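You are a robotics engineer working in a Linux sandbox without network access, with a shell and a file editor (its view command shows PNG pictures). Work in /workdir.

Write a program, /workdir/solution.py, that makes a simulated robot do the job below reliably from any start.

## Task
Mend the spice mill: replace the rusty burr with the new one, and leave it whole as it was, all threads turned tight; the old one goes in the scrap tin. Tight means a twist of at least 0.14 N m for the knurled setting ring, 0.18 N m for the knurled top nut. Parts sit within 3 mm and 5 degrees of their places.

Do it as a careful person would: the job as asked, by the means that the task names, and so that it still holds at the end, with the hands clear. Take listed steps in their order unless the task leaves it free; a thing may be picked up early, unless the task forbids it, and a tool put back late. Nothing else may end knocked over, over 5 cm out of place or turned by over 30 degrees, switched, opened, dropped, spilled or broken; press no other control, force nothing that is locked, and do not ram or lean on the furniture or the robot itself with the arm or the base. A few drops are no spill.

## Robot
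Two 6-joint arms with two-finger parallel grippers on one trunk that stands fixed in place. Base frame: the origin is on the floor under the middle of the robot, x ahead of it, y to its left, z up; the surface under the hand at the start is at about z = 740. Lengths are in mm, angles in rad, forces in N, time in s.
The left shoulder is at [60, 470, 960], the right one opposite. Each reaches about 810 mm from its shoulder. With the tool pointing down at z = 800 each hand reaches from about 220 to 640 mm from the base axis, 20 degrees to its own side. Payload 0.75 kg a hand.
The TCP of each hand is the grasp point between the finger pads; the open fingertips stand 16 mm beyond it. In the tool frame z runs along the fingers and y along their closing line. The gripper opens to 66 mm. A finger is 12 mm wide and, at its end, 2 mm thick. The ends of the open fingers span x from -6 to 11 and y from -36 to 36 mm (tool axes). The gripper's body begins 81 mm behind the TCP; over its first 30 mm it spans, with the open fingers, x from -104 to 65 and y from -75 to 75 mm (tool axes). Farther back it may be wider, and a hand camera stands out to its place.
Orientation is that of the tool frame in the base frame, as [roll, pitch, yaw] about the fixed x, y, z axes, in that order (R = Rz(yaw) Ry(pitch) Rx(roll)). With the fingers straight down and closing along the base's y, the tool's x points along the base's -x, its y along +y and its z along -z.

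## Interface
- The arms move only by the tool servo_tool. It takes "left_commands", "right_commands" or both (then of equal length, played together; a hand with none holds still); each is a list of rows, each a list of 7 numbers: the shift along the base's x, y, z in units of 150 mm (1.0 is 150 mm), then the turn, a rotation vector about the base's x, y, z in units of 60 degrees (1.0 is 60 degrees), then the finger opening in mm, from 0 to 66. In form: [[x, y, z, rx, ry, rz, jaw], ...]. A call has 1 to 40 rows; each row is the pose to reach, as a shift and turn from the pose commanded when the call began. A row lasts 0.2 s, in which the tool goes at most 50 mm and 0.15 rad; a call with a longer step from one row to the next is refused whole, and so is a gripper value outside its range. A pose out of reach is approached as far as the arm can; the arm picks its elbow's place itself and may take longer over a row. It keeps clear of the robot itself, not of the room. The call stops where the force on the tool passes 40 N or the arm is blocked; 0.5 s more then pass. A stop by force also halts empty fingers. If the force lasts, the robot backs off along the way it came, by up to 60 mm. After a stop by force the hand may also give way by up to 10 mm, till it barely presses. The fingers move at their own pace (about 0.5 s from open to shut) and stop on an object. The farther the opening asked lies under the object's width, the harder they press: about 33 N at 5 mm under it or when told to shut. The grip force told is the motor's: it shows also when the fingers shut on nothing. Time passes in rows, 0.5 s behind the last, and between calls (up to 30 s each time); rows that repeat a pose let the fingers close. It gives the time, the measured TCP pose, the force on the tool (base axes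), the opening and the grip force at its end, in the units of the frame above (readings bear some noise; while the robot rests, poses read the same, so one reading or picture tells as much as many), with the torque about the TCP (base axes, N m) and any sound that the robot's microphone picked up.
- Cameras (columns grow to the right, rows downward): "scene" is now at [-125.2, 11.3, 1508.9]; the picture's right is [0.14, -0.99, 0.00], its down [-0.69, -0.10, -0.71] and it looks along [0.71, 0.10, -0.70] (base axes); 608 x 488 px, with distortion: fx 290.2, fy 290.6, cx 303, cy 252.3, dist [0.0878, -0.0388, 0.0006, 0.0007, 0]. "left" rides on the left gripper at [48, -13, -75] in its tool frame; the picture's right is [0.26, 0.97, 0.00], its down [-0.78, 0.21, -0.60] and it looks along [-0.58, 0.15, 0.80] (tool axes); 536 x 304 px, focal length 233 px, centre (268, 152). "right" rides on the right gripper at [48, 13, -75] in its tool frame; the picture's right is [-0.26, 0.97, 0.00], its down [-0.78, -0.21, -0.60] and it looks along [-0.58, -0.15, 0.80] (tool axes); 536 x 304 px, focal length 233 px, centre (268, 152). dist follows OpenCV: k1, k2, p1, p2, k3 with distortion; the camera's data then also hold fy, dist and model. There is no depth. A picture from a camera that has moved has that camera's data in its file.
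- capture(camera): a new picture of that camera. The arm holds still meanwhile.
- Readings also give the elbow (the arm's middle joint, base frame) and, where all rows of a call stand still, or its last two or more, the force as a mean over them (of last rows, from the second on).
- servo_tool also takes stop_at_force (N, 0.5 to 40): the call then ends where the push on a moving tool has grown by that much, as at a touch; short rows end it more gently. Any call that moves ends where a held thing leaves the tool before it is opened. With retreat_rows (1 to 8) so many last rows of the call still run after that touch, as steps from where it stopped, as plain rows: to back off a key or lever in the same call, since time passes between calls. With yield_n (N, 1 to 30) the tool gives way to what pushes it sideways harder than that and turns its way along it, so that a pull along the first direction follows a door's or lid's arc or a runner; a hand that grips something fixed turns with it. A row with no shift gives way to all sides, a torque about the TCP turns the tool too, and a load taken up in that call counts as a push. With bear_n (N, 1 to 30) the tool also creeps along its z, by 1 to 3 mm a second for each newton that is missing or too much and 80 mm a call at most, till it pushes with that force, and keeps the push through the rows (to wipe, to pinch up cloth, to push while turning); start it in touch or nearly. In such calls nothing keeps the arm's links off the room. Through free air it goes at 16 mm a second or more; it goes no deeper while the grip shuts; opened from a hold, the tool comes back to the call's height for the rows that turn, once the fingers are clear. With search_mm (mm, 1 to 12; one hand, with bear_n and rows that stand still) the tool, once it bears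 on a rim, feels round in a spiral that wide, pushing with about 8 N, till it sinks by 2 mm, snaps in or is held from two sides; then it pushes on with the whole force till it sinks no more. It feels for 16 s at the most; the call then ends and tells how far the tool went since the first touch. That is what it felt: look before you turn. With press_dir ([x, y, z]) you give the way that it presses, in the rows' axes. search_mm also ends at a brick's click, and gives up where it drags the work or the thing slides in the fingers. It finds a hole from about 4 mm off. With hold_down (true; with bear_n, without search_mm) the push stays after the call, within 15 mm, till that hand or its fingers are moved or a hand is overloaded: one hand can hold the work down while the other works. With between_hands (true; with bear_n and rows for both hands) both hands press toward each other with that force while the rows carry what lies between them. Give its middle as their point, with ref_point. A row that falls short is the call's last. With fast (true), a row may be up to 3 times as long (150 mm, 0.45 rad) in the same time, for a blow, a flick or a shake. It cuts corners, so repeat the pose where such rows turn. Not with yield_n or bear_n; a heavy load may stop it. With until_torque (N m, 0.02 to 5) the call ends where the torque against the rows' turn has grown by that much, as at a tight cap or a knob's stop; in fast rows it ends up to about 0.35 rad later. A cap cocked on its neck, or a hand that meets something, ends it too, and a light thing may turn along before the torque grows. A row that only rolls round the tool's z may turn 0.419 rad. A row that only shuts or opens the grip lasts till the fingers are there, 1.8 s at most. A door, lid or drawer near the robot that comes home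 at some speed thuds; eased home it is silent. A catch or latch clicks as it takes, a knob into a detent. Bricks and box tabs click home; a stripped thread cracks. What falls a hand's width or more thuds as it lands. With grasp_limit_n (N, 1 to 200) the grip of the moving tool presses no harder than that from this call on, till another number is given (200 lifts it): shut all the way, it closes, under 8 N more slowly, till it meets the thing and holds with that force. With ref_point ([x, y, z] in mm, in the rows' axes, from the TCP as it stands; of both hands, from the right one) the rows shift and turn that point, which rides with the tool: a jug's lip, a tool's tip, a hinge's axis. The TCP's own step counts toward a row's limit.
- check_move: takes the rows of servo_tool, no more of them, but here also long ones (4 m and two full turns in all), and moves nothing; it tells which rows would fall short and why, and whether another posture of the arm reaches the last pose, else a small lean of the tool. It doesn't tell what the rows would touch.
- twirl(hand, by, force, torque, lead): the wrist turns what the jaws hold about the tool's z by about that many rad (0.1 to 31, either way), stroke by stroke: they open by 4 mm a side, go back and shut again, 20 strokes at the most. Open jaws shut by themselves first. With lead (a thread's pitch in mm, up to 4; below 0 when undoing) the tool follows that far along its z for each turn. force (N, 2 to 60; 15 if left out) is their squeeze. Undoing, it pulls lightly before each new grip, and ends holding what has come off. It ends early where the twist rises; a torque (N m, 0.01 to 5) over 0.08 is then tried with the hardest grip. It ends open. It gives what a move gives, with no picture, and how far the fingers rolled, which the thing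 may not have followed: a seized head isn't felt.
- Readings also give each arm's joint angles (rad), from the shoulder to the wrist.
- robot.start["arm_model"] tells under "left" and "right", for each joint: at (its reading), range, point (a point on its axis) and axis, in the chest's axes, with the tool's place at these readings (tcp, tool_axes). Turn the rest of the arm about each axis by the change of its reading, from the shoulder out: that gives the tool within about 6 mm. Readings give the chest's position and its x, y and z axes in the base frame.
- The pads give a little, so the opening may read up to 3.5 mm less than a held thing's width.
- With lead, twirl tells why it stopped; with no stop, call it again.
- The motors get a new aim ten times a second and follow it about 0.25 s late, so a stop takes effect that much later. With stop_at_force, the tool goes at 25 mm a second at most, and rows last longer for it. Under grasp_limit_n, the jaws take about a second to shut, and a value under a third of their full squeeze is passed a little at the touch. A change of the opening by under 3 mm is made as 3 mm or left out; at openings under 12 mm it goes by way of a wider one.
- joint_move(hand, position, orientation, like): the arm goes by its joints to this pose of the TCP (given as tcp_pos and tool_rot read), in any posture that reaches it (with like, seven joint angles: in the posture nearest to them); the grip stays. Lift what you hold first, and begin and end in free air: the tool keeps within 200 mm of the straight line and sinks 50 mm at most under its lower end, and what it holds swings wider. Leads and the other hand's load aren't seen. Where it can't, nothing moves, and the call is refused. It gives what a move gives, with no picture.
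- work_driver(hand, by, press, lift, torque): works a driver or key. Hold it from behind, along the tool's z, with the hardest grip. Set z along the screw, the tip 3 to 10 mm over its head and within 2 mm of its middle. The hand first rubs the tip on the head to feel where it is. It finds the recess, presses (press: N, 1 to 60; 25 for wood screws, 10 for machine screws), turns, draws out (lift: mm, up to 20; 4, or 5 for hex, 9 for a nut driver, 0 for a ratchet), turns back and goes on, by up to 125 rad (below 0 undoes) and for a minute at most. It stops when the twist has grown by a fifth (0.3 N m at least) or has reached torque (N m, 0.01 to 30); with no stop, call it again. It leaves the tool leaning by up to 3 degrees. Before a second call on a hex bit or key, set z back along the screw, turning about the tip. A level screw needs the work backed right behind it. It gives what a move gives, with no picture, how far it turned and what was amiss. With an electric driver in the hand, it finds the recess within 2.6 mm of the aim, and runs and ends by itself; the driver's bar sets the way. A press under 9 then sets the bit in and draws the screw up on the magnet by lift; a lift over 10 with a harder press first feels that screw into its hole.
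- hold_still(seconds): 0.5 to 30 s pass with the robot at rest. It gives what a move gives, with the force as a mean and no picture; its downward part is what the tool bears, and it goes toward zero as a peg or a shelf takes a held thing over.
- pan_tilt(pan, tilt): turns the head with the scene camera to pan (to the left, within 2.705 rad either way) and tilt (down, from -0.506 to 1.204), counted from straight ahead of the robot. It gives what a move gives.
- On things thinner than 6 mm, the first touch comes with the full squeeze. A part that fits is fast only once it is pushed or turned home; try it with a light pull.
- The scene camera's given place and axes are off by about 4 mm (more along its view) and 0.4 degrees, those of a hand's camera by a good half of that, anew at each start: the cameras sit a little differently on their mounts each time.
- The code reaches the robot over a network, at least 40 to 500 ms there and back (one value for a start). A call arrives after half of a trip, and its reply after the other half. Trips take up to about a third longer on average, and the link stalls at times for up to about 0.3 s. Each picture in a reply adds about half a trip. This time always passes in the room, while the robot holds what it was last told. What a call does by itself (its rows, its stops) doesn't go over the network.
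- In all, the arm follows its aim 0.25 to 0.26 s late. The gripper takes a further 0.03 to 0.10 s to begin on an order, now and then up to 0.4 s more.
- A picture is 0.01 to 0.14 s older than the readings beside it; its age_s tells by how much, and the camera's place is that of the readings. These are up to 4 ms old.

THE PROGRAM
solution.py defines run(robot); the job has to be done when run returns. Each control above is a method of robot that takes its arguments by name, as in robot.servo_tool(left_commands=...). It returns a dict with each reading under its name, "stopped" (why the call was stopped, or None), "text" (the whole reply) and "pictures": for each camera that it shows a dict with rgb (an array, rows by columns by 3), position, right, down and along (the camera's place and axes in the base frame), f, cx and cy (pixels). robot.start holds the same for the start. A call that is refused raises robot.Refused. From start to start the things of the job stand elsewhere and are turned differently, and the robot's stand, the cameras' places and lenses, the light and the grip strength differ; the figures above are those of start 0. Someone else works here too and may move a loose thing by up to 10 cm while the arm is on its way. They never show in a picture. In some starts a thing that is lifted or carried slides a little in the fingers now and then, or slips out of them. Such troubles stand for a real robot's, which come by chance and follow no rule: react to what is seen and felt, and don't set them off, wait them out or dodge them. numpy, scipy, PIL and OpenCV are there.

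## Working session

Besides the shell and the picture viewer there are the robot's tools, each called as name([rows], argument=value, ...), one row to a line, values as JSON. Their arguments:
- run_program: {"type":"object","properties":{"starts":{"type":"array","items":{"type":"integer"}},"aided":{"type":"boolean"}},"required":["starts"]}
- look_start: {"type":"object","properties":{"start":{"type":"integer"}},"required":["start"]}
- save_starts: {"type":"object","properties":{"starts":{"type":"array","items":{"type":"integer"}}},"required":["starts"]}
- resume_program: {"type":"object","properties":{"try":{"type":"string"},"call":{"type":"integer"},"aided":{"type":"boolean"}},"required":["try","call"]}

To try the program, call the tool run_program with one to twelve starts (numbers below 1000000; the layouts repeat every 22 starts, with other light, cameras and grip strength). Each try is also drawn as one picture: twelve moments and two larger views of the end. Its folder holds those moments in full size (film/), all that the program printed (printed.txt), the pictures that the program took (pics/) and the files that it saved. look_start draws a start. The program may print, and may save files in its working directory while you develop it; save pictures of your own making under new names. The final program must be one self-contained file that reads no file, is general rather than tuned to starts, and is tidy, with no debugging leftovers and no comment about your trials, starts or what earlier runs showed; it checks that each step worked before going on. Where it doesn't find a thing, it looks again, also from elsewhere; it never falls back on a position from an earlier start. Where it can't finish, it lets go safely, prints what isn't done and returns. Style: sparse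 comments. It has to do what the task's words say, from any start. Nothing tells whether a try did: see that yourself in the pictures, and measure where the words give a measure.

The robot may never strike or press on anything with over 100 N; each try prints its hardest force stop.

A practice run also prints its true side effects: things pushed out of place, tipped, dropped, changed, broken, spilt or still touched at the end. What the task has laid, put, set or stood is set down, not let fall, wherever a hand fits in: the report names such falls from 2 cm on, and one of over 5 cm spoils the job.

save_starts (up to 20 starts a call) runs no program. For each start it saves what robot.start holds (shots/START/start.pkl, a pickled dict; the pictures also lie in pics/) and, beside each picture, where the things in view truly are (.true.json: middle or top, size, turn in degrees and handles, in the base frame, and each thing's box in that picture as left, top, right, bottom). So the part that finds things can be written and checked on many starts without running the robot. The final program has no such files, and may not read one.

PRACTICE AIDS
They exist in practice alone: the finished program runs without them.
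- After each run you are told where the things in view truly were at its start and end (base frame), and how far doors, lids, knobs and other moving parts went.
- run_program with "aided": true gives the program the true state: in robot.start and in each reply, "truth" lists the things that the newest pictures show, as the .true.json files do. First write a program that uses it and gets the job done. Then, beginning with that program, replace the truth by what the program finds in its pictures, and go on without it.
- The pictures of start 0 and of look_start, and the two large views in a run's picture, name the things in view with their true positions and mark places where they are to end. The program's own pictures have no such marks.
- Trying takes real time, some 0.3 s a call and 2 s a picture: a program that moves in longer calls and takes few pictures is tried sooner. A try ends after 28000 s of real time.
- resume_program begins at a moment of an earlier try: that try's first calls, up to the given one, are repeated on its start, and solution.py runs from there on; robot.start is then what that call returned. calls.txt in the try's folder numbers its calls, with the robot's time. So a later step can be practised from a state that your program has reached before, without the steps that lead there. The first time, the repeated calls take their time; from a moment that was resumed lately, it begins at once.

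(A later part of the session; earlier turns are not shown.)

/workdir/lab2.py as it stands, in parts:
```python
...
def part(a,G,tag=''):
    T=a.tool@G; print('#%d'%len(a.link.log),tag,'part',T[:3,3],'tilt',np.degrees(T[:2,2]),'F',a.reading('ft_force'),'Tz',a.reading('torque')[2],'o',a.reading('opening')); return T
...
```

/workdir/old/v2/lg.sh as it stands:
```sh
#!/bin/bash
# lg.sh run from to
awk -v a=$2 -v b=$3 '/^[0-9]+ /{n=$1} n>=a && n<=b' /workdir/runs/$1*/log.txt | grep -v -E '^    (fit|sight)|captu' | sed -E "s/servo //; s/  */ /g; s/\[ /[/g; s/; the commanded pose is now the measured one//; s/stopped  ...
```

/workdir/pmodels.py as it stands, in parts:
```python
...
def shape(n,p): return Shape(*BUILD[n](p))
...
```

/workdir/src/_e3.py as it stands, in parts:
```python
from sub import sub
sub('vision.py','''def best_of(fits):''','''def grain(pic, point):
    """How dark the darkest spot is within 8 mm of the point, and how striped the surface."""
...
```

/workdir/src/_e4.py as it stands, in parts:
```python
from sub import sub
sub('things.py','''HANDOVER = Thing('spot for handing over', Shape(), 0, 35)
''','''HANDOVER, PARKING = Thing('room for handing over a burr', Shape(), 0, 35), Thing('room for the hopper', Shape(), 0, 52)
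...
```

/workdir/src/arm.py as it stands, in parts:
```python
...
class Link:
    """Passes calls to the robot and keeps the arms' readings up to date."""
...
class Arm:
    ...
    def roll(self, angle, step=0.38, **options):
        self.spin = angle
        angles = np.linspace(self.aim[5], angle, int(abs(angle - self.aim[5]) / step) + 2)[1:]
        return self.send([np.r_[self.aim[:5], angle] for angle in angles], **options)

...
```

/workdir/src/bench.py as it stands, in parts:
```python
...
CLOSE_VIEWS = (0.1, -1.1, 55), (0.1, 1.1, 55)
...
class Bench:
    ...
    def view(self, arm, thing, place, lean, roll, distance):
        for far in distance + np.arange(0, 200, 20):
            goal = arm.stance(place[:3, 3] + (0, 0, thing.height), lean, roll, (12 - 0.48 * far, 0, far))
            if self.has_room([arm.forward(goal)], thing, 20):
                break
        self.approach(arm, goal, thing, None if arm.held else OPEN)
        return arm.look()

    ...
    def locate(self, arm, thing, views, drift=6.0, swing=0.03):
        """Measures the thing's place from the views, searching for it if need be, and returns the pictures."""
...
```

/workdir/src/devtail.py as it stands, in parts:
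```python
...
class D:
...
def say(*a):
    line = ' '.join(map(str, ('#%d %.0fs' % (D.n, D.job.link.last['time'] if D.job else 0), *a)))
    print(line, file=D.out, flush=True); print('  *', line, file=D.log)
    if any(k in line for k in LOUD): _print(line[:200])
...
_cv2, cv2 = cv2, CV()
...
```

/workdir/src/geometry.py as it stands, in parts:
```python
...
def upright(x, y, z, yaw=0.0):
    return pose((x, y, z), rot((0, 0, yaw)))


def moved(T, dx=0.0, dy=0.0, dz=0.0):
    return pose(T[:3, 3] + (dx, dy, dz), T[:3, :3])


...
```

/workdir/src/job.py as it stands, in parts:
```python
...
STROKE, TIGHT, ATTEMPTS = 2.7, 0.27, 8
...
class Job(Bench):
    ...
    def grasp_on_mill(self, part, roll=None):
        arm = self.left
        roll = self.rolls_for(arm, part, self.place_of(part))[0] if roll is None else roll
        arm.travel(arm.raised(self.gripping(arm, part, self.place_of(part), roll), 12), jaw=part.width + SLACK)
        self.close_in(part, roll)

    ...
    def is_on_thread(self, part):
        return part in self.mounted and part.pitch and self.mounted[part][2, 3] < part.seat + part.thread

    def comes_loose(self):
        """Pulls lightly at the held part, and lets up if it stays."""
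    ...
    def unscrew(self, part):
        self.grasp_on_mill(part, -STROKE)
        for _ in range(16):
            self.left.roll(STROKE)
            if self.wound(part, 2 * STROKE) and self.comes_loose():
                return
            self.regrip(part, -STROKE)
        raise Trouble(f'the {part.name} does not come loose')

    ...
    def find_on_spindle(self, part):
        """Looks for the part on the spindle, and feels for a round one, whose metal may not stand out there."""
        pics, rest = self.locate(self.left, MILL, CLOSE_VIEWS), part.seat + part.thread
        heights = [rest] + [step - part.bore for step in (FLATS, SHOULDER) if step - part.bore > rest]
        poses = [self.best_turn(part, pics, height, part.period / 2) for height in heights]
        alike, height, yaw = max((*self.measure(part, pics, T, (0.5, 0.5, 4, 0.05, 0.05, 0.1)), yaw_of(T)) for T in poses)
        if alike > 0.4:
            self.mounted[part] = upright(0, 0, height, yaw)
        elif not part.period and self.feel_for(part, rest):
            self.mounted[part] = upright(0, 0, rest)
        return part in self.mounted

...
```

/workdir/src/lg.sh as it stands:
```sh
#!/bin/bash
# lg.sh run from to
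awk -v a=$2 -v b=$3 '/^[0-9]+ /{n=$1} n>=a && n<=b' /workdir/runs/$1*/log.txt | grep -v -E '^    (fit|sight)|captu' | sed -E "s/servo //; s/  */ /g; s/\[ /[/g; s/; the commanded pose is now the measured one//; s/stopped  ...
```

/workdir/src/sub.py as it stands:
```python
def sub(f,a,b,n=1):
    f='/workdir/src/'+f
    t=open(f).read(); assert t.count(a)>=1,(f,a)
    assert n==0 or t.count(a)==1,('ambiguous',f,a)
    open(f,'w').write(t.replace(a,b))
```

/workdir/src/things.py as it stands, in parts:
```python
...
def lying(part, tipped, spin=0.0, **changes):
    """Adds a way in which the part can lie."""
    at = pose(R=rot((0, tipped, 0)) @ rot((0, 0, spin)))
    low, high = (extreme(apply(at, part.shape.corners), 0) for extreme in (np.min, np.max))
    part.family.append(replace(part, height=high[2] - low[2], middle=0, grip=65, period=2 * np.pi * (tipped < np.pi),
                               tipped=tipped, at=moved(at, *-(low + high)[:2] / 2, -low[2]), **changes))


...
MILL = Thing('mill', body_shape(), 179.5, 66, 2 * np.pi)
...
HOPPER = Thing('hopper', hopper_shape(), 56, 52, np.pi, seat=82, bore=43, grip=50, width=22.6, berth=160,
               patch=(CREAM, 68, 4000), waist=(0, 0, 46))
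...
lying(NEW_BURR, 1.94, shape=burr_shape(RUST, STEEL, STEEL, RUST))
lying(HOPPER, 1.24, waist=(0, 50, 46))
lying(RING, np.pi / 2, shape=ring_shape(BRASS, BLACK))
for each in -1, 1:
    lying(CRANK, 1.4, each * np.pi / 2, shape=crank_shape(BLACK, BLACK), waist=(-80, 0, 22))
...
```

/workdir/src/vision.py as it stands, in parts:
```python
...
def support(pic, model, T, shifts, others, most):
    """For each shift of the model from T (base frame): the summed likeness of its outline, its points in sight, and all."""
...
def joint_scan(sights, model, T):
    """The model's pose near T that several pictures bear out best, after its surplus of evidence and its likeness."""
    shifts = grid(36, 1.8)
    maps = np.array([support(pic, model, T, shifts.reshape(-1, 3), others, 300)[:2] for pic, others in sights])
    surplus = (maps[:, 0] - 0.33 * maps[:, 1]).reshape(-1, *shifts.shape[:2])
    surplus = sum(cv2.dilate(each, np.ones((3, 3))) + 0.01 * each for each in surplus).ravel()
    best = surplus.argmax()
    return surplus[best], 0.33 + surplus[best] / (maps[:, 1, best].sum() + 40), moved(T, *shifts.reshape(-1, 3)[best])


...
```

```bash
cd /workdir; sed -n '22,250p' runs/054_start77/out.txt | cut -c1-170 | awk -F'#' '{split($2,a," "); if (a[1]<760) print}'
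```

```text
#170 354s == step 4 take off the crank wall 435
#177 367s located mill [447.4 121.6 740.0] yaw -143.2 tilt 0.0 TRUE#177 [453.0, 125.0] foot 740.0 yaw -142.0 tilt 0 rel opper 0  ring 0 crank 1
#180 377s inspected [447.4 121.6 740.0] yaw -142.1 tilt 0.0 hopper 1.1 crank -1.1 match 0.92 TRUE#180 [453.0, 125.0] foot 740.0 yaw -142.0 tilt 0 rel opper 0  ring 0 cran
#188 392s FOUND lab drop crank off 0 height 170
#191 397s PRINT Trying to take off the crank: the crank left the fingers.
#202 412s located mill [447.3 121.8 740.0] yaw -143.5 tilt 0.0 TRUE#202 [453.0, 125.0] foot 740.0 yaw -142.0 tilt 0 rel opper 0  ring 0
#202 412s measure crank like 0.73 height 156.5 TRUE#202 [486.0, 151.0] foot 873.0 yaw -140.0 tilt 15
#202 412s measure crank like 0.70 height 157.4 TRUE#202 [486.0, 151.0] foot 873.0 yaw -140.0 tilt 15
#202 412s FOUND crank on mill TRUE#202 [486.0, 151.0] foot 873.0 yaw -140.0 tilt 15
#202 412s == step 4 take off the crank wall 504
#208 428s located mill [447.3 121.8 740.0] yaw -143.2 tilt 0.0 TRUE#208 [453.0, 125.0] foot 740.0 yaw -142.0 tilt 0 rel opper 0  ring 0 crank 2
#211 439s inspected [447.3 121.8 740.0] yaw -142.4 tilt 0.0 hopper 1.4 crank 3.6 match 0.83 TRUE#211 [453.0, 125.0] foot 740.0 yaw -142.0 tilt 0 rel opper 0  ring 0 crank
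#222 457s spot crank [367.8 376.9 740.0] yaw -107.8 tilt 0.0
#225 463s grip crank shift [ 0.11 -0.59 -0.64] turn [-0.37 10.64  1.97] now [369.0 377.0 762.4] yaw -109.7 tilt 10.2 TRUE#225 [385.0, 419.0] foot 739.0 yaw -108.0 tilt 13
#230 471s located crank [369.2 377.7 740.0] yaw -106.8 tilt 0.0 TRUE#230 [383.0, 419.0] foot 740.0 yaw -106.0 tilt 0 
#230 471s == step 5 take off the setting ring wall 569
#237 484s located mill [447.3 122.1 740.0] yaw -143.7 tilt 0.0 TRUE#237 [453.0, 125.0] foot 740.0 yaw -142.0 tilt 0 rel opper 0  ring 0
#240 494s inspected [447.3 122.1 740.0] yaw -142.0 tilt 0.0 hopper -0.6 match 0.87 TRUE#240 [453.0, 125.0] foot 740.0 yaw -142.0 tilt 0 rel opper 0  ring 0
#273 567s loose True
#274 568s FOUND lab drop setting ring off 2 height 171
#277 573s PRINT Trying to take off the setting ring: the setting ring left the fingers.
#288 589s located mill [447.0 121.6 740.0] yaw -141.7 tilt 0.0 TRUE#288 [453.0, 125.0] foot 740.0 yaw -142.0 tilt 0 rel opper 0
#288 589s measure setting ring like 0.60 height 144.4 TRUE#288 [453.0, 124.0] foot 883.0 yaw -2.0 tilt 0
#288 589s measure setting ring like 0.62 height 145.1 TRUE#288 [453.0, 124.0] foot 883.0 yaw -2.0 tilt 0
#288 589s measure setting ring like 0.20 height 160.4 TRUE#288 [453.0, 124.0] foot 883.0 yaw -2.0 tilt 0
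#288 589s FOUND setting ring on mill TRUE#288 [453.0, 124.0] foot 883.0 yaw -2.0 tilt 0
#288 589s == step 5 take off the setting ring wall 721
#294 598s located mill [446.9 121.6 740.0] yaw -141.7 tilt 0.0 TRUE#294 [453.0, 125.0] foot 740.0 yaw -142.0 tilt 0 rel opper 0  ring 140
#297 608s inspected [446.9 121.6 740.0] yaw -142.8 tilt 0.0 hopper 1.1 match 0.81 TRUE#297 [453.0, 125.0] foot 740.0 yaw -142.0 tilt 0 rel opper 0  ring 140
#306 626s > stopped in row 5 (left hand): the held thing left the tool; the commanded pose is now the measured one
#307 628s PRINT Trying to take off the setting ring: the setting ring left the fingers.
#317 641s located mill [446.7 124.5 740.0] yaw -140.0 tilt 0.0 TRUE#317 [453.0, 128.0] foot 740.0 yaw -137.0 tilt 0 rel opper 0
#317 641s measure setting ring like 0.58 height 145.0 TRUE#317 [453.0, 127.0] foot 883.0 yaw -8.0 tilt 0
#317 641s measure setting ring like 0.59 height 145.5 TRUE#317 [453.0, 127.0] foot 883.0 yaw -8.0 tilt 0
#317 641s measure setting ring like 0.19 height 156.7 TRUE#317 [453.0, 127.0] foot 883.0 yaw -8.0 tilt 0
#317 641s FOUND setting ring on mill TRUE#317 [453.0, 127.0] foot 883.0 yaw -8.0 tilt 0
#317 641s == step 5 take off the setting ring wall 773
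#323 650s located mill [446.6 124.8 740.0] yaw -139.5 tilt 0.0 TRUE#323 [453.0, 128.0] foot 740.0 yaw -137.0 tilt 0 rel opper 0  ring 129
#326 660s inspected [446.6 124.8 740.0] yaw -137.8 tilt 0.0 hopper -0.6 match 0.85 TRUE#326 [453.0, 128.0] foot 740.0 yaw -137.0 tilt 0 rel opper 0  ring 129
#337 682s loose True
#340 685s spot setting ring [555.0 270.0 740.0] yaw -169.5 tilt 0.0
#343 690s grip setting ring shift [-0.75 -0.94  1.65] turn [-0.57 -1.14  0.  ] now [552.8 270.9 761.1] yaw -170.1 tilt 1.2 TRUE#343 [556.0, 275.0] foot 759.0 yaw -39.0 ti
#349 699s located setting ring [556.4 268.7 740.0] yaw -169.9 tilt 0.0 TRUE#349 [560.0, 274.0] foot 740.0 yaw -39.0 tilt 0 
#349 699s == step 6 take off the hopper wall 840
#356 712s located mill [446.9 125.0 740.0] yaw -137.5 tilt 0.0 TRUE#356 [453.0, 128.0] foot 740.0 yaw -137.0 tilt 0 rel opper 0
#359 722s inspected [446.9 125.0 740.0] yaw -137.8 tilt 0.0 hopper 0.3 match 0.83 TRUE#359 [453.0, 128.0] foot 740.0 yaw -137.0 tilt 0 rel opper 0
#369 739s spot hopper [330.0 260.0 740.0] yaw -134.7 tilt 0.0
#370 741s FOUND lab drop hopper off 36 height 199
#371 742s > heard: thud
#373 745s PRINT Trying to take off the hopper: the hopper left the fingers.
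#383 759s located mill [447.1 125.5 740.0] yaw -138.7 tilt 0.0 TRUE#383 [453.0, 128.0] foot 740.0 yaw -137.0 tilt 0 rel 
#383 759s measure hopper like -0.02 height 80.2 TRUE#383 [343.0, 214.0] foot 740.0 yaw -123.0 tilt 180
#383 759s measure hopper like -0.02 height 108.6 TRUE#383 [343.0, 214.0] foot 740.0 yaw -123.0 tilt 180
#383 759s measure hopper like -0.02 height 120.7 TRUE#383 [343.0, 214.0] foot 740.0 yaw -123.0 tilt 180
#392 790s recognise 0.09 hopper* hint [332. 204.] [368.3 179.2 740.0] yaw -43.8 tilt 0.0 TRUE#392 [343.0, 214.0] foot 740.0 yaw -123.0 tilt 180
#398 827s recognise 0.34 hopper* hint [422. 153.] [442.1 124.6 740.0] yaw -177.7 tilt 0.0 TRUE#398 [343.0, 214.0] foot 740.0 yaw -123.0 tilt 180
#406 862s recognise 0.01 hopper* hint [453. -39.] [417.2 -3.4 744.0] yaw -22.1 tilt 0.0 TRUE#406 [343.0, 214.0] foot 740.0 yaw -123.0 tilt 180
#415 907s recognise 0.09 hopper* hint [224. -42.] [247.7 -7.4 740.0] yaw -63.1 tilt 0.0 TRUE#415 [343.0, 214.0] foot 740.0 yaw -123.0 tilt 180
#429 959s recognise 0.17 hopper* hint [647. 345.] [656.3 347.2 740.0] yaw 11.6 tilt 0.0 TRUE#429 [343.0, 214.0] foot 740.0 yaw -123.0 tilt 180
#435 997s recognise 0.17 hopper* hint [719. 396.] [688.7 362.2 740.0] yaw -113.2 tilt 0.0 TRUE#435 [343.0, 214.0] foot 740.0 yaw -123.0 tilt 180
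#445 1044s recognise 0.20 hopper* hint [362. 222.] [331.7 202.6 740.0] yaw -105.5 tilt 0.0 TRUE#445 [343.0, 214.0] foot 740.0 yaw -123.0 tilt 180
#455 1088s recognise 0.14 hopper* hint [365. 174.] [331.1 142.0 740.0] yaw -63.1 tilt 0.0 TRUE#455 [343.0, 214.0] foot 740.0 yaw -123.0 tilt 180
#463 1133s recognise 0.01 hopper* hint [ 443. -264.] [407.3 -227.6 740.0] yaw 119.5 tilt 0.0 TRUE#463 [343.0, 214.0] foot 740.0 yaw -123.0 tilt 180
#463 1133s == step 6 take off the hopper wall 1448
#463 1133s == step 7 take off the rusty burr wall 1448
#470 1177s located mill [447.4 125.9 740.0] yaw -138.6 tilt 0.0 TRUE#470 [453.0, 128.0] foot 740.0 yaw -137.0 tilt 0 rel 
#473 1184s inspected [447.4 125.9 740.0] yaw -138.1 tilt 0.0  match 0.79 TRUE#473 [453.0, 128.0] foot 740.0 yaw -137.0 tilt 0 rel 
#484 1202s spot rusty burr [310.0 55.0 740.0] yaw -58.9 tilt 0.0
#487 1209s grip rusty burr shift [-0.35 -0.41  1.3 ] turn [-0.37 -1.53 -0.  ] now [310.3 57.0 762.8] yaw -102.6 tilt 1.8 TRUE#487 [315.0, 57.0] foot 764.0 yaw -103.0 tilt
#493 1219s located rusty burr [311.6 55.0 740.0] yaw -102.7 tilt 0.0 TRUE#493 [316.0, 55.0] foot 740.0 yaw -104.0 tilt 0 
#493 1219s == step 8 put the rusty burr in the scrap tin wall 1528
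#497 1228s scene scrap tin [600.5 -136.1 740.0] yaw -71.9 tilt 0.0 TRUE#497 [604.0, -131.0] foot 0 yaw -72.0 tilt None
#502 1238s located scrap tin [604.2 -130.9 740.0] yaw -71.4 tilt 0.0 TRUE#502 [604.0, -131.0] foot 740.0 yaw -72.0 tilt 0 
#507 1248s located rusty burr [312.1 52.3 740.0] yaw -102.7 tilt 0.0 TRUE#507 [316.0, 55.0] foot 740.0 yaw -104.0 tilt 0 
#513 1260s spot rusty burr [604.2 -130.9 744.0] yaw -71.4 tilt 0.0
#516 1267s grip rusty burr shift [-2.22 -1.19 -0.64] turn [-0.22  1.08  0.  ] now [605.7 -133.7 765.5] yaw 167.5 tilt 1.6 TRUE#516 [608.0, -131.0] foot 761.0 yaw 167.0 ti
#521 1274s located rusty burr [607.8 -131.9 744.0] yaw 167.5 tilt 0.0 TRUE#521 [609.0, -130.0] foot 744.0 yaw 167.0 tilt 0 
#523 1277s located scrap tin [603.6 -130.6 740.0] yaw -70.9 tilt 0.0 TRUE#523 [604.0, -131.0] foot 740.0 yaw -72.0 tilt 0 
#523 1277s == step 9 fetch the new burr wall 1589
#527 1284s located tray [453.4 -38.3 740.0] yaw 1.2 tilt 0.0 TRUE#527 [458.0, -34.0] foot 740.0 yaw -89.0 tilt 0 
#531 1289s located new burr [454.5 -37.6 744.0] yaw 2.4 tilt 0.0 TRUE#531 [458.0, -34.0] foot 744.0 yaw -89.0 tilt 0 
#537 1299s spot new burr [305.0 65.0 740.0] yaw -58.8 tilt 0.0
#540 1307s grip new burr shift [-1.93 -0.2   0.24] turn [-0.38 -0.18  0.  ] now [303.3 66.1 762.2] yaw 78.0 tilt 0.7 TRUE#540 [309.0, 68.0] foot 763.0 yaw -14.0 tilt 1
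#546 1319s located new burr [304.6 64.4 740.0] yaw 78.1 tilt 0.0 TRUE#546 [309.0, 69.0] foot 740.0 yaw -14.0 tilt 0 
#553 1335s located mill [448.4 126.5 740.0] yaw -138.0 tilt 0.0 TRUE#553 [453.0, 128.0] foot 740.0 yaw -137.0 tilt 0 rel 
#556 1341s inspected [448.4 126.5 740.0] yaw -138.3 tilt 0.0  match 0.87 TRUE#556 [453.0, 128.0] foot 740.0 yaw -137.0 tilt 0 rel 
#556 1341s == step 10 fit the new burr wall 1648
#561 1350s located new burr [302.2 68.9 740.0] yaw 78.1 tilt 0.0 TRUE#561 [309.0, 69.0] foot 740.0 yaw -14.0 tilt 0 
#570 1367s grip new burr shift [ 0.09 -0.48  0.6 ] turn [-0.94  0.55 -0.  ] now [447.0 126.8 939.7] yaw 37.6 tilt 0.6 TRUE#570 [453.0, 128.0] foot 941.0 yaw -56.0 tilt 1
#570 1367s held sight mill like 1.00 [448.3 126.6 740.0] yaw -138.3 tilt 0.0
#571 1369s FOUND lab drop new burr off 1 height 188
#572 1371s > heard: thud
#574 1374s PRINT Trying to fit the new burr: the new burr left the fingers.
#583 1387s located mill [448.7 126.3 740.0] yaw -138.3 tilt 0.0 TRUE#583 [453.0, 128.0] foot 740.0 yaw -137.0 tilt 0 rel 
#583 1387s measure new burr like 0.00 height 70.0 TRUE#583 [453.0, 127.0] foot 810.0 yaw -56.0 tilt 0
#583 1387s measure new burr like 0.01 height 150.7 TRUE#583 [453.0, 127.0] foot 810.0 yaw -56.0 tilt 0
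#583 1387s measure new burr like -0.03 height 161.1 TRUE#583 [453.0, 127.0] foot 810.0 yaw -56.0 tilt 0
#588 1398s FOUND felt new burr True TRUE#583 [453.0, 127.0] foot 810.0 yaw -56.0 tilt 0
#588 1398s FOUND new burr on mill TRUE#583 [453.0, 127.0] foot 810.0 yaw -56.0 tilt 0
#588 1398s == step 10 fit the new burr wall 1701
#594 1407s located mill [448.7 126.5 740.0] yaw -138.2 tilt 0.0 TRUE#594 [453.0, 128.0] foot 740.0 yaw -137.0 tilt 0 rel 
#597 1413s inspected [448.7 126.5 740.0] yaw -138.2 tilt 0.0  match 0.88 TRUE#597 [453.0, 128.0] foot 740.0 yaw -137.0 tilt 0 rel 
#608 1431s spot new burr [310.0 55.0 740.0] yaw -58.9 tilt 0.0
#611 1439s grip new burr shift [ 0.73 -0.13  1.23] turn [-0.22  1.68  0.  ] now [309.5 56.6 761.0] yaw -98.6 tilt 2.8 TRUE#611 [316.0, 57.0] foot 761.0 yaw -21.0 tilt 1
#617 1448s located new burr [312.7 53.4 740.0] yaw -98.4 tilt 0.0 TRUE#617 [319.0, 53.0] foot 740.0 yaw -21.0 tilt 0 
#621 1454s located new burr [313.1 53.2 740.0] yaw -98.4 tilt 0.0 TRUE#621 [319.0, 53.0] foot 740.0 yaw -21.0 tilt 0 
#628 1468s grip new burr shift [ 0.82 -0.46  0.84] turn [-0.88  0.3   0.  ] now [445.6 125.8 939.2] yaw -138.8 tilt 0.5 TRUE#628 [453.0, 125.0] foot 941.0 yaw -62.0 tilt 
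#628 1468s held sight mill like 0.99 [448.2 126.3 740.0] yaw -138.2 tilt 0.0
#633 1477s blocked at 158.9
#635 1486s feel True height 136.6
#642 1497s slid down new burr height error -1.7 F [-2.1  3.   6.5]
#649 1508s located mill [448.5 126.4 740.0] yaw -138.2 tilt 0.0 TRUE#649 [453.0, 128.0] foot 740.0 yaw -137.0 tilt 0 rel 
#652 1514s inspected [448.5 126.4 740.0] yaw -138.5 tilt 0.0  match 0.84 TRUE#652 [453.0, 128.0] foot 740.0 yaw -137.0 tilt 0 rel 
#652 1514s == step 11 fit the hopper wall 1838
#662 1534s recognise 0.02 hopper* hint [425. -33.] [389.3 1.6 744.0] yaw -32.2 tilt 0.0 TRUE#662 [343.0, 214.0] foot 740.0 yaw -123.0 tilt 180
#670 1578s recognise 0.07 hopper* hint [332. 204.] [368.3 168.4 740.0] yaw -78.5 tilt 0.0 TRUE#670 [343.0, 214.0] foot 740.0 yaw -123.0 tilt 180
#676 1618s recognise 0.33 hopper hint [422. 153.] [451.1 124.6 740.0] yaw -137.7 tilt 0.0 TRUE#676 [343.0, 214.0] foot 740.0 yaw -123.0 tilt 180
#684 1654s recognise 0.06 hopper* hint [453. -38.] [417.4 -59.9 744.0] yaw -123.6 tilt 0.0 TRUE#684 [343.0, 214.0] foot 740.0 yaw -123.0 tilt 180
#693 1700s recognise 0.05 hopper* hint [446.   9.] [412.1 45.4 740.0] yaw -47.6 tilt 0.0 TRUE#693 [343.0, 214.0] foot 740.0 yaw -123.0 tilt 180
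#701 1748s recognise 0.08 hopper* hint [221. -45.] [242.9 -80.6 740.0] yaw 50.1 tilt 0.0 TRUE#701 [343.0, 214.0] foot 740.0 yaw -123.0 tilt 180
#716 1809s recognise 0.04 hopper* hint [428.  -3.] [394.1 31.6 744.0] yaw -28.3 tilt 0.0 TRUE#716 [343.0, 214.0] foot 740.0 yaw -123.0 tilt 180
#724 1853s recognise 0.21 hopper* hint [680. 366.] [687.5 361.0 740.0] yaw 11.6 tilt 0.0 TRUE#724 [343.0, 214.0] foot 740.0 yaw -123.0 tilt 180
#734 1900s recognise 0.21 hopper* hint [365. 222.] [332.9 200.8 740.0] yaw -105.5 tilt 0.0 TRUE#734 [343.0, 214.0] foot 740.0 yaw -123.0 tilt 180
#744 1945s recognise 0.16 hopper* hint [371. 177.] [335.3 143.2 740.0] yaw -74.6 tilt 0.0 TRUE#744 [343.0, 214.0] foot 740.0 yaw -123.0 tilt 180
#752 1992s recognise 0.02 hopper* hint [ 443. -255.] [407.3 -218.6 740.0] yaw 108.0 tilt 0.0 TRUE#752 [343.0, 214.0] foot 740.0 yaw -123.0 tilt 180
#752 1992s PRINT Trying to fit the hopper: the hopper is not to be seen.
#757 2029s == step 11 fit the hopper wall 2527
```

```bash
cd /workdir/src; ./lg.sh 054_start77 252 276 210; echo; ./lg.sh 054_start77 297 308 210;  echo; ./lg.sh 054_start77 326 338 210; echo; ./lg.sh 054_start76 485 495 210
```

```text
253 522.5 l 5 p [446.6 123.1 897.3] j6 -2.68 F [-0.7 1.8 -0.3] Tz -0.04 o 53.0
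254 524.0 l 3 p [445.8 122.7 897.2] j6 -2.68 F [-0.2 -0.6 -0.6] Tz 0.01 o 53.0
255 526.0 l 2 p [445.8 123. 897.3] j6 -2.68 F [0.8 -1.1 0.1] Tz -0.02 o 34.8
 shut miss [0.8 -1.21 0.99]
256 530.0 l 15 p [447.5 122.9 898.5] j6 2.68 F [-0.6 -0.3 -0.5] Tz -0.08 o 34.1
257 531.7 l 2 p [446.6 122.3 898.6] j6 2.68 F [-0.6 -0.9 0.1] Tz 0.02 o 53.2
258 533.2 l 3 p [445.8 123.2 913.7] j6 2.68 F [0. -1.1 -2.4] Tz 0.0 o 53.2
259 537.2 l 15 p [446.9 121.3 917.1] j6 -2.69 F [-0.9 -0.8 -1. ] Tz 0.06 o 53.2
261 540.4 l 4 p [446.8 122.8 901.5] j6 -2.68 F [0.1 0.2 0.3] Tz -0.03 o 53.2
262 542.0 l 3 p [446.5 122.3 899.4] j6 -2.68 F [-1.3 1.9 0.3] Tz -0.01 o 53.2
263 544.0 l 2 p [446.5 122.5 899.4] j6 -2.68 F [2.1 -0.7 0.9] Tz 0.0 o 35.0
 shut miss [-0.01 -0.59 0.22]
264 547.9 l 15 p [447.3 123.3 900.6] j6 2.68 F [-1.6 0.7 -0.4] Tz -0.08 o 35.0
265 549.5 l 2 p [446.8 123.4 902.5] j6 2.68 F [-1. 1.2 -0.8] Tz -0.01 o 53.9
266 551.0 l 3 p [446.6 122.8 915.3] j6 2.68 F [-0.9 0.1 -1.1] Tz -0.01 o 53.9
267 554.9 l 15 p [448.7 121.3 922. ] j6 -2.69 F [0.9 -0.2 -2.1] Tz 0.02 o 53.9
269 558.3 l 5 p [447.6 123.8 901.1] j6 -2.68 F [0.4 0. 0.9] Tz -0.04 o 53.9
270 559.8 l 3 p [446.3 121.9 901. ] j6 -2.68 F [0.9 -1.5 -0.7] Tz -0.01 o 53.9
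271 561.8 l 2 p [446.8 122.5 900.9] j6 -2.68 F [0.7 -1.2 -0.7] Tz 0.0 o 35.2
 shut miss [-0.37 -0.72 -0.04]
272 565.7 l 15 p [447.4 122.8 902.4] j6 2.69 F [0.4 -0.1 0.2] Tz -0.01 o 35.2
273 567.2 l 3 p [447.6 122.8 909.4] j6 2.69 F [-0.7 -0.2 -1.8] Tz 0.04 o 35.2
 * #273 567s loose True
274 568.5 l 2 p [447. 124.1 930.5] j6 2.71 F [0.4 -0.4 -2.4] Tz 0.0 o 35.2
 * #274 568s FOUND lab drop setting ring off 2 height 171
275 570.0 l 2 p [447.7 123.7 933.1] j6 2.71 F [0.2 1.6 -1.7] Tz -0.04 o 43.1
276 571.5 l 3 p [447.6 123.5 933.8] j6 2.71 F [-0.1 -0.3 -1.2] Tz -0.03 o 43.1

 * #297 608s inspected [446.9 121.6 740.0] yaw -142.8 hopper 1.1 match 0.81 TRUE#297 [453.0, 125.0] foot 740.0 yaw -142.0 tilt 0 rel opper 0 ring 140
298 610.8 l 4 p [377.6 207.6 958.9] j6 -0.19 F [0.5 0.9 -1.5] Tz -0.03 o 66.0
299 613.3 l 7 p [377.9 207. 962.5] j6 -2.67 F [0.8 -0.6 -0.8] Tz 0.0 o 66.0
300 616.2 l 7 p [443.9 122. 958.2] j6 -2.68 F [-2.9 3.3 -0.6] Tz 0.03 o 53.9
301 617.6 l 3 p [443.1 122.8 917.8] j6 -2.68 F [0.2 1.3 0.5] Tz 0.02 o 53.9
303 620.8 l 4 p [444. 121.4 905.4] j6 -2.68 F [-0.4 0.8 1.1] Tz 0.01 o 53.9
304 622.3 l 3 p [445.7 121.3 904. ] j6 -2.68 F [0.3 0. 0.3] Tz -0.02 o 53.9
305 624.3 l 2 p [446. 122.1 903.8] j6 -2.68 F [2.9 -2.2 1.2] Tz 0.0 o 34.1
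 shut miss [0.54 -0.13 0.27]
306 626.5 l 15 p [460.9 141.2 906. ] j6 -1.16 F [-1.9 1. -0.3] Tz 0.05 o 0.0 STOP5: the held thing left the tool
 * #306 626s > STOP5: the held thing left the tool
307 627.6 anchor p [459.8 142.1 906.2] j6 -1.16 F [0.3 0.8 0. ] Tz -0.04 o 0.0
 * #307 628s PRINT Trying to take off the setting ring: the setting ring left the fingers.
308 629.0 l 2 p [459.7 143. 906.5] j6 -1.17 F [0.7 -0.8 -0.2] Tz -0.01 o 18.9

 * #326 660s inspected [446.6 124.8 740.0] yaw -137.8 hopper -0.6 match 0.85 TRUE#326 [453.0, 128.0] foot 740.0 yaw -137.0 tilt 0 rel opper 0 ring 129
327 662.4 l 4 p [373.6 206.6 960.7] j6 -0.15 F [-0.3 0.4 -0.8] Tz 0.01 o 66.0
328 664.6 l 7 p [374.7 205.7 965.3] j6 -2.67 F [1.6 -1.9 0.1] Tz 0.0 o 66.0
329 667.7 l 8 p [447.4 126.2 958.7] j6 -2.68 F [-2.3 1.6 -0.5] Tz -0.01 o 53.9
330 669.2 l 3 p [445.8 127. 917.5] j6 -2.68 F [0. 0.5 0.2] Tz 0.0 o 53.9
332 672.3 l 4 p [446.7 125.5 906.1] j6 -2.68 F [1.2 0.3 0.8] Tz 0.01 o 53.9
333 673.7 l 3 p [446.2 124.8 902.9] j6 -2.68 F [-0.1 0.7 0.5] Tz 0.04 o 53.9
334 675.2 l 3 p [445.9 125.5 905.4] j6 -2.68 F [0.5 0.1 -2.4] Tz 0.01 o 53.9
335 676.7 l 2 p [445.8 125.2 906.2] j6 -2.68 F [0.7 -1. -1.5] Tz -0.06 o 34.8
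 shut miss [0.7 -0.46 -1.7 ]
336 680.6 l 15 p [446.5 125.7 906.5] j6 2.68 F [1.6 -0.2 -0.1] Tz -0.01 o 34.8
337 682.1 l 3 p [446.7 125.2 914.9] j6 2.69 F [-0.3 -0.6 -1.7] Tz 0.03 o 34.8
 * #337 682s loose True
338 683.6 l 3 p [446.1 125.6 942.6] j6 2.72 F [1. -0.1 -1.5] Tz -0.01 o 34.8

 * #485 942s inspected [448.7 134.3 740.0] yaw -96.1 hopper 2.3 match 0.84 TRUE#485 [454.0, 134.0] foot 740.0 yaw -96.0 tilt 0 rel opper 2 ring 175
486 943.8 l 4 p [341.8 137.6 961.4] j6 0.73 F [-0.6 0.4 -1.6] Tz -0.04 o 65.8
487 946.6 l 10 p [341.9 136.8 963.1] j6 -2.75 F [1.8 -1.5 -0.4] Tz 0.01 o 65.8
488 949.2 l 6 p [448.2 134.5 959.6] j6 -2.77 F [-2.2 2.2 0.2] Tz -0.02 o 53.9
489 950.6 l 3 p [447.8 134.4 913.5] j6 -2.77 F [0.1 -0.7 0.6] Tz 0.03 o 53.9
491 953.6 l 4 p [448. 134.3 900.9] j6 -2.77 F [0.8 -1.6 1.2] Tz 0.03 o 53.9
492 955.6 l 2 p [447.6 134.4 901. ] j6 -2.77 F [0. -0.2 0.3] Tz -0.03 o 35.1
 shut miss [0.13 -0.02 -0.61]
493 959.6 l 15 p [430. 112.3 903.8] j6 2.02 F [-1.2 0.3 0.2] Tz -0.01 o 0.0 STOP14: the held thing left the tool
 * #493 960s > STOP14: the held thing left the tool
494 960.6 anchor p [428.6 112.6 904.2] j6 2.01 F [-0.7 0.6 -0.9] Tz -0.04 o 0.0
 * #494 961s PRINT Trying to take off the setting ring: the setting ring left the fingers.
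495 962.0 l 2 p [427.2 110.9 904.4] j6 2.02 F [0.3 -1.1 -0.6] Tz 0.04 o 19.1
```

```bash
cd /workdir/src; cat > _e.py <<'E'
from sub import sub
sub('job.py', '''        pics, rest = self.locate(self.left, MILL, CLOSE_VIEWS), part.seat + part.thread
''', '''        pics, rest = [self.view(self.left, MILL, self.places[MILL], *view) for view in CLOSE_VIEWS], part.seat + part.thread
''')
sub('job.py', '''            self.mounted[part] = upright(0, 0, height, yaw)
        elif''', '''            self.mounted[part] = upright(0, 0, max(height, rest), yaw)
        elif''')
sub('job.py', '''        self.grasp_on_mill(part, -STROKE)
        for _ in range(16):
            self.left.roll(STROKE)
''', '''        self.grasp_on_mill(part, -STROKE)
        if not self.is_on_thread(part) and self.comes_loose():
            return
        for _ in range(16):
            self.left.roll(STROKE)
''')
sub('vision.py', '''    maps = np.array([support(pic, model, T, shifts.reshape(-1, 3), others, 300)[:2] for pic, others in sights])
    surplus = (maps[:, 0] - 0.33 * maps[:, 1]).reshape(-1, *shifts.shape[:2])
    surplus = sum(cv2.dilate(each, np.ones((3, 3))) + 0.01 * each for each in surplus).ravel()
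    best = surplus.argmax()
    return surplus[best], 0.33 + surplus[best] / (maps[:, 1, best].sum() + 40), moved(T, *shifts.reshape(-1, 3)[best])
''', '''    maps = [support(pic, model, T, shifts.reshape(-1, 3), others, 300) for pic, others in sights]
    total, in_sight, points = map(np.array, zip(*maps))
    surplus = (total - 0.33 * in_sight).reshape(-1, *shifts.shape[:2])
    surplus = sum(cv2.dilate(each, np.ones((3, 3))) + 0.01 * each for each in surplus).ravel()
    best = surplus.argmax()
    seen = in_sight[:, best].sum()
    alike = (0.33 + surplus[best] / (seen + 40)) * min(1, 4 * seen / points.sum())
    return surplus[best], alike, moved(T, *shifts.reshape(-1, 3)[best])
''')
sub('things.py', '''lying(HOPPER, 1.24, waist=(0, 50, 46))
''', '''lying(HOPPER, 1.24, waist=(0, 50, 46))
lying(HOPPER, np.pi, waist=(0, 33, 7), width=12)
''')
E
python _e.py; cat >> devtail.py <<'E'
WALL = 1e9
_call = Link.call
def call(self, *a, **k):
    if time.time() - D.t0 > WALL: say('ERROR out of wall time'); raise SystemExit
    return _call(self, *a, **k)
Link.call = call
E
grep -h "recognise.*hopper\|shift.*hopper\|search hopper\|lab hopper" ../runs/0[234]*/out.txt | cut -c1-190 | head -60; ls ../runs/054_start77/*.pkl
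```

```text
#512 846s hand search hopper [331.9 165.5 740.0] yaw -128.7 tilt 0.0 TRUE#512 [325.0, 162.0] foot 740.0 yaw -129.0 tilt 0
#518 860s hand search hopper [332.1 165.6 740.0] yaw -128.8 tilt 0.0 TRUE#518 [325.0, 162.0] foot 740.0 yaw -129.0 tilt 0
#528 877s hand search hopper [332.4 165.6 740.0] yaw -128.6 tilt 0.0 TRUE#528 [325.0, 162.0] foot 740.0 yaw -129.0 tilt 0
#534 890s hand search hopper [332.0 165.7 740.0] yaw -128.6 tilt 0.0 TRUE#534 [325.0, 162.0] foot 740.0 yaw -129.0 tilt 0
#544 907s hand search hopper [332.3 165.9 740.0] yaw -128.7 tilt 0.0 TRUE#544 [325.0, 162.0] foot 740.0 yaw -129.0 tilt 0
#550 920s hand search hopper [332.1 166.0 740.0] yaw -128.7 tilt 0.0 TRUE#550 [325.0, 162.0] foot 740.0 yaw -129.0 tilt 0
#560 937s hand search hopper [332.2 165.9 740.0] yaw -128.6 tilt 0.0 TRUE#560 [325.0, 162.0] foot 740.0 yaw -129.0 tilt 0
#566 951s hand search hopper [332.1 165.7 740.0] yaw -128.6 tilt 0.0 TRUE#566 [325.0, 162.0] foot 740.0 yaw -129.0 tilt 0
#576 967s hand search hopper [332.3 165.3 740.0] yaw -128.8 tilt 0.0 TRUE#576 [325.0, 162.0] foot 740.0 yaw -129.0 tilt 0
#582 982s hand search hopper [332.3 165.4 740.0] yaw -128.7 tilt 0.0 TRUE#582 [325.0, 162.0] foot 740.0 yaw -129.0 tilt 0
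#592 999s hand search hopper [332.1 165.8 740.0] yaw -128.7 tilt 0.0 TRUE#592 [325.0, 162.0] foot 740.0 yaw -129.0 tilt 0
#598 1012s hand search hopper [331.9 165.7 740.0] yaw -128.7 tilt 0.0 TRUE#598 [325.0, 162.0] foot 740.0 yaw -129.0 tilt 0
#608 1029s hand search hopper [332.2 165.9 740.0] yaw -128.6 tilt 0.0 TRUE#608 [325.0, 162.0] foot 740.0 yaw -129.0 tilt 0
#614 1043s hand search hopper [332.1 165.9 740.0] yaw -128.6 tilt 0.0 TRUE#614 [325.0, 162.0] foot 740.0 yaw -129.0 tilt 0
#415 732s hand search hopper [345.7 503.1 740.0] yaw -14.5 tilt 0.0 TRUE#415 [348.0, 497.0] foot 740.0 yaw -16.0 tilt 0
#492 802s FOUND lab hopper from [415. 370.] ([446.0, 343.0, 768.0], 44.0, 0)
#619 1013s FOUND lab hopper from [420. 370.] ([498.0, 367.0, 785.0], -57.0, 71)
#507 922s PRINT lab hopper Trouble('there is no room for the hopper')
#657 1199s FOUND lab hopper from [355. 595.] ([354.0, 667.0, 785.0], 179.0, 71)
#515 820s FOUND lab hopper from [365. 570.] ([409.0, 580.0, 768.0], -72.0, 0)
#686 1083s FOUND lab hopper from [330. 685.] ([383.0, 709.0, 768.0], 104.0, 0)
#857 1342s FOUND lab hopper from [330. 680.] ([320.0, 708.0, 785.0], 146.0, 71)
#1088 2284s recognise 0.06 hopper* hint [ 409. -148.] [443.2 -112.2 744.0] yaw 77.1 tilt 0.0 TRUE#1088 [560.0, 128.0] foot 740.0 yaw 101.0 tilt 0
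#1096 2326s recognise 0.42 hopper hint [526. 140.] [562.0 130.8 740.0] yaw 99.4 tilt 0.0 TRUE#1096 [560.0, 128.0] foot 740.0 yaw 101.0 tilt 0
#1096 2326s FOUND search hopper [562.0 130.8 740.0] yaw 99.4 tilt 0.0 TRUE#1096 [560.0, 128.0] foot 740.0 yaw 101.0 tilt 0
#1100 2360s FOUND shift left hopper take [561. 136. 796.] [ 0.02 -0.15 -0.99] side 0.00 put [486. 315. 796.] [-0.15  0.   -0.99] tilt 0
#1133 2426s recognise 0.72 hopper hint [485. 302.] [475.9 315.0 740.0] yaw 0.0 tilt 0.0 TRUE#1133 [476.0, 312.0] foot 740.0 yaw 0.0 tilt 0
#1133 2426s FOUND search hopper [475.9 315.0 740.0] yaw 0.0 tilt 0.0 TRUE#1133 [476.0, 312.0] foot 740.0 yaw 0.0 tilt 0
#927 1692s recognise 0.45 hopper* hint [352.  73.] [339.3 69.7 740.0] yaw -9.1 tilt 0.0 TRUE#927 [321.0, 69.0] foot 707.0 yaw -113.0 tilt 71
#927 1692s FOUND search hopper* [339.3 69.7 740.0] yaw -9.1 tilt 0.0 TRUE#927 [321.0, 69.0] foot 707.0 yaw -113.0 tilt 71
#937 1737s recognise 0.43 hopper* hint [348.  73.] [339.3 69.1 740.0] yaw -9.1 tilt 0.0 TRUE#937 [321.0, 69.0] foot 707.0 yaw -113.0 tilt 71
#937 1737s FOUND search hopper* [339.3 69.1 740.0] yaw -9.1 tilt 0.0 TRUE#937 [321.0, 69.0] foot 707.0 yaw -113.0 tilt 71
#937 1737s PRINT lab hopper Trouble('the hand cannot get at the hopper')
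#950 1779s recognise 0.45 hopper* hint [348.  72.] [339.3 70.3 740.0] yaw -9.1 tilt 0.0 TRUE#950 [321.0, 69.0] foot 707.0 yaw -113.0 tilt 71
#950 1779s FOUND search hopper* [339.3 70.3 740.0] yaw -9.1 tilt 0.0 TRUE#950 [321.0, 69.0] foot 707.0 yaw -113.0 tilt 71
#950 1779s PRINT lab hopper Trouble('the hand cannot get at the hopper')
#962 1820s recognise 0.45 hopper* hint [348.  73.] [339.3 67.9 740.0] yaw -5.2 tilt 0.0 TRUE#962 [321.0, 69.0] foot 707.0 yaw -113.0 tilt 71
#962 1820s FOUND search hopper* [339.3 67.9 740.0] yaw -5.2 tilt 0.0 TRUE#962 [321.0, 69.0] foot 707.0 yaw -113.0 tilt 71
#962 1820s PRINT lab hopper Trouble('the hand cannot get at the hopper')
#1433 2634s recognise 0.55 hopper* hint [396. 330.] [378.1 308.8 740.0] yaw -78.5 tilt 0.0 TRUE#1433 [387.0, 321.0] foot 714.0 yaw -164.0 tilt 71
#1433 2634s FOUND search hopper* [378.1 308.8 740.0] yaw -78.5 tilt 0.0 TRUE#1433 [387.0, 321.0] foot 714.0 yaw -164.0 tilt 71
#1438 2667s FOUND shift left hopper* take [333. 279. 801.] [-0.14  0.7  -0.7 ] side 0.00 put [541. 436. 794.] [-0.31 -0.31 -0.9 ] tilt 0
#1455 2700s recognise 0.54 hopper* hint [397. 328.] [377.2 307.8 740.0] yaw -78.5 tilt 0.0 TRUE#1455 [388.0, 322.0] foot 714.0 yaw -164.0 tilt 71
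#1455 2700s FOUND search hopper* [377.2 307.8 740.0] yaw -78.5 tilt 0.0 TRUE#1455 [388.0, 322.0] foot 714.0 yaw -164.0 tilt 71
#1460 2734s FOUND shift left hopper* take [335. 282. 812.] [-0.24  0.78 -0.58] side 0.24 put [577. 445. 795.] [-0.3   0.   -0.96] tilt 0
#1492 2796s recognise 0.03 hopper* hint [420. -50.] [452.3 -79.1 744.0] yaw -63.1 tilt 0.0 TRUE#1492 [580.0, 411.0] foot 740.0 yaw 124.0 tilt 0
#1500 2834s recognise 0.22 hopper* hint [531. 445.] [561.5 410.5 740.0] yaw -56.3 tilt 0.0 TRUE#1500 [580.0, 411.0] foot 740.0 yaw 124.0 tilt 0
#1512 2877s recognise 0.17 hopper* hint [690. 286.] [697.1 251.5 740.0] yaw -74.6 tilt 0.0 TRUE#1512 [580.0, 411.0] foot 740.0 yaw 124.0 tilt 0
#1520 2913s recognise 0.56 hopper hint [600. 394.] [572.9 395.5 740.0] yaw 123.4 tilt 0.0 TRUE#1520 [580.0, 411.0] foot 740.0 yaw 124.0 tilt 0
#1520 2913s FOUND search hopper [572.9 395.5 740.0] yaw 123.4 tilt 0.0 TRUE#1520 [580.0, 411.0] foot 740.0 yaw 124.0 tilt 0
#1173 1944s recognise 0.06 hopper* hint [423. -84.] [398.0 -55.2 744.0] yaw 88.7 tilt 0.0 TRUE#1173 [635.0, 229.0] foot 740.0 yaw -94.0 tilt 0
#1181 1979s recognise 0.78 hopper hint [606. 243.] [635.0 230.4 740.0] yaw -92.4 tilt 0.0 TRUE#1181 [635.0, 229.0] foot 740.0 yaw -94.0 tilt 0
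#1181 1979s FOUND search hopper [635.0 230.4 740.0] yaw -92.4 tilt 0.0 TRUE#1181 [635.0, 229.0] foot 740.0 yaw -94.0 tilt 0
#1186 2009s FOUND shift left hopper take [634. 236. 796.] [ 0.03 -0.15 -0.99] side 0.00 put [451. 555. 796.] [-0.15  0.   -0.99] tilt 0
#1220 2061s recognise 0.64 hopper hint [447. 555.] [445.2 554.6 740.0] yaw 162.0 tilt 0.0 TRUE#1220 [447.0, 554.0] foot 740.0 yaw 164.0 tilt 0
#1220 2061s FOUND search hopper [445.2 554.6 740.0] yaw 162.0 tilt 0.0 TRUE#1220 [447.0, 554.0] foot 740.0 yaw 164.0 tilt 0
#1231 2290s recognise -0.02 hopper* hint [458. -85.] [422.2 -120.7 744.0] yaw 23.1 tilt 0.0 TRUE#1231 [634.0, 307.0] foot 725.0 yaw 156.0 tilt 71
#1239 2324s recognise 0.61 hopper* hint [623. 311.] [635.8 307.7 740.0] yaw -16.8 tilt 0.0 TRUE#1239 [634.0, 307.0] foot 725.0 yaw 156.0 tilt 71
#1239 2324s FOUND search hopper* [635.8 307.7 740.0] yaw -16.8 tilt 0.0 TRUE#1239 [634.0, 307.0] foot 725.0 yaw 156.0 tilt 71
#1249 2365s recognise -0.02 hopper* hint [459. -85.] [422.8 -121.3 744.0] yaw 23.1 tilt 0.0 TRUE#1249 [634.0, 307.0] foot 725.0 yaw 156.0 tilt 71
../runs/054_start77/fits.pkl
../runs/054_start77/moves.pkl
../runs/054_start77/snap_0000_step00.pkl
../runs/054_start77/snap_0008_step01.pkl
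../runs/054_start77/snap_0042_step02.pkl
../runs/054_start77/snap_0081_step03.pkl
../runs/054_start77/snap_0164_grip.pkl
../runs/054_start77/snap_0170_step04.pkl
../runs/054_start77/snap_0191_fail04.pkl
../runs/054_start77/snap_0202_step04.pkl
../runs/054_start77/snap_0225_grip.pkl
../runs/054_start77/snap_0230_step05.pkl
../runs/054_start77/snap_0277_fail05.pkl
../runs/054_start77/snap_0288_step05.pkl
../runs/054_start77/snap_0307_fail05.pkl
../runs/054_start77/snap_0317_step05.pkl
../runs/054_start77/snap_0343_grip.pkl
../runs/054_start77/snap_0349_step06.pkl
../runs/054_start77/snap_0373_fail06.pkl
../runs/054_start77/snap_0463_step06.pkl
../runs/054_start77/snap_0463_step07.pkl
../runs/054_start77/snap_0487_grip.pkl
../runs/054_start77/snap_0493_step08.pkl
../runs/054_start77/snap_0516_grip.pkl
../runs/054_start77/snap_0523_step09.pkl
../runs/054_start77/snap_0540_grip.pkl
../runs/054_start77/snap_0556_step10.pkl
../runs/054_start77/snap_0570_grip.pkl
../runs/054_start77/snap_0574_fail10.pkl
../runs/054_start77/snap_0588_step10.pkl
../runs/054_start77/snap_0611_grip.pkl
../runs/054_start77/snap_0628_grip.pkl
../runs/054_start77/snap_0652_step11.pkl
../runs/054_start77/snap_0752_fail11.pkl
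../runs/054_start77/snap_0757_step11.pkl
../runs/054_start77/snap_0855_fail11.pkl
../runs/054_start77/snap_0860_step11.pkl
../runs/054_start77/snap_0959_fail11.pkl
../runs/054_start77/snap_0964_step11.pkl
../runs/054_start77/snap_1055_fail11.pkl
../runs/054_start77/snap_1060_step11.pkl
../runs/054_start77/snap_1165_fail11.pkl
../runs/054_start77/snap_1170_step11.pkl
../runs/054_start77/snap_1270_fail11.pkl
../runs/054_start77/snap_1275_step11.pkl
../runs/054_start77/snap_1374_fail11.pkl
../runs/054_start77/snap_1379_step11.pkl
../runs/054_start77/snap_1479_fail11.pkl
```

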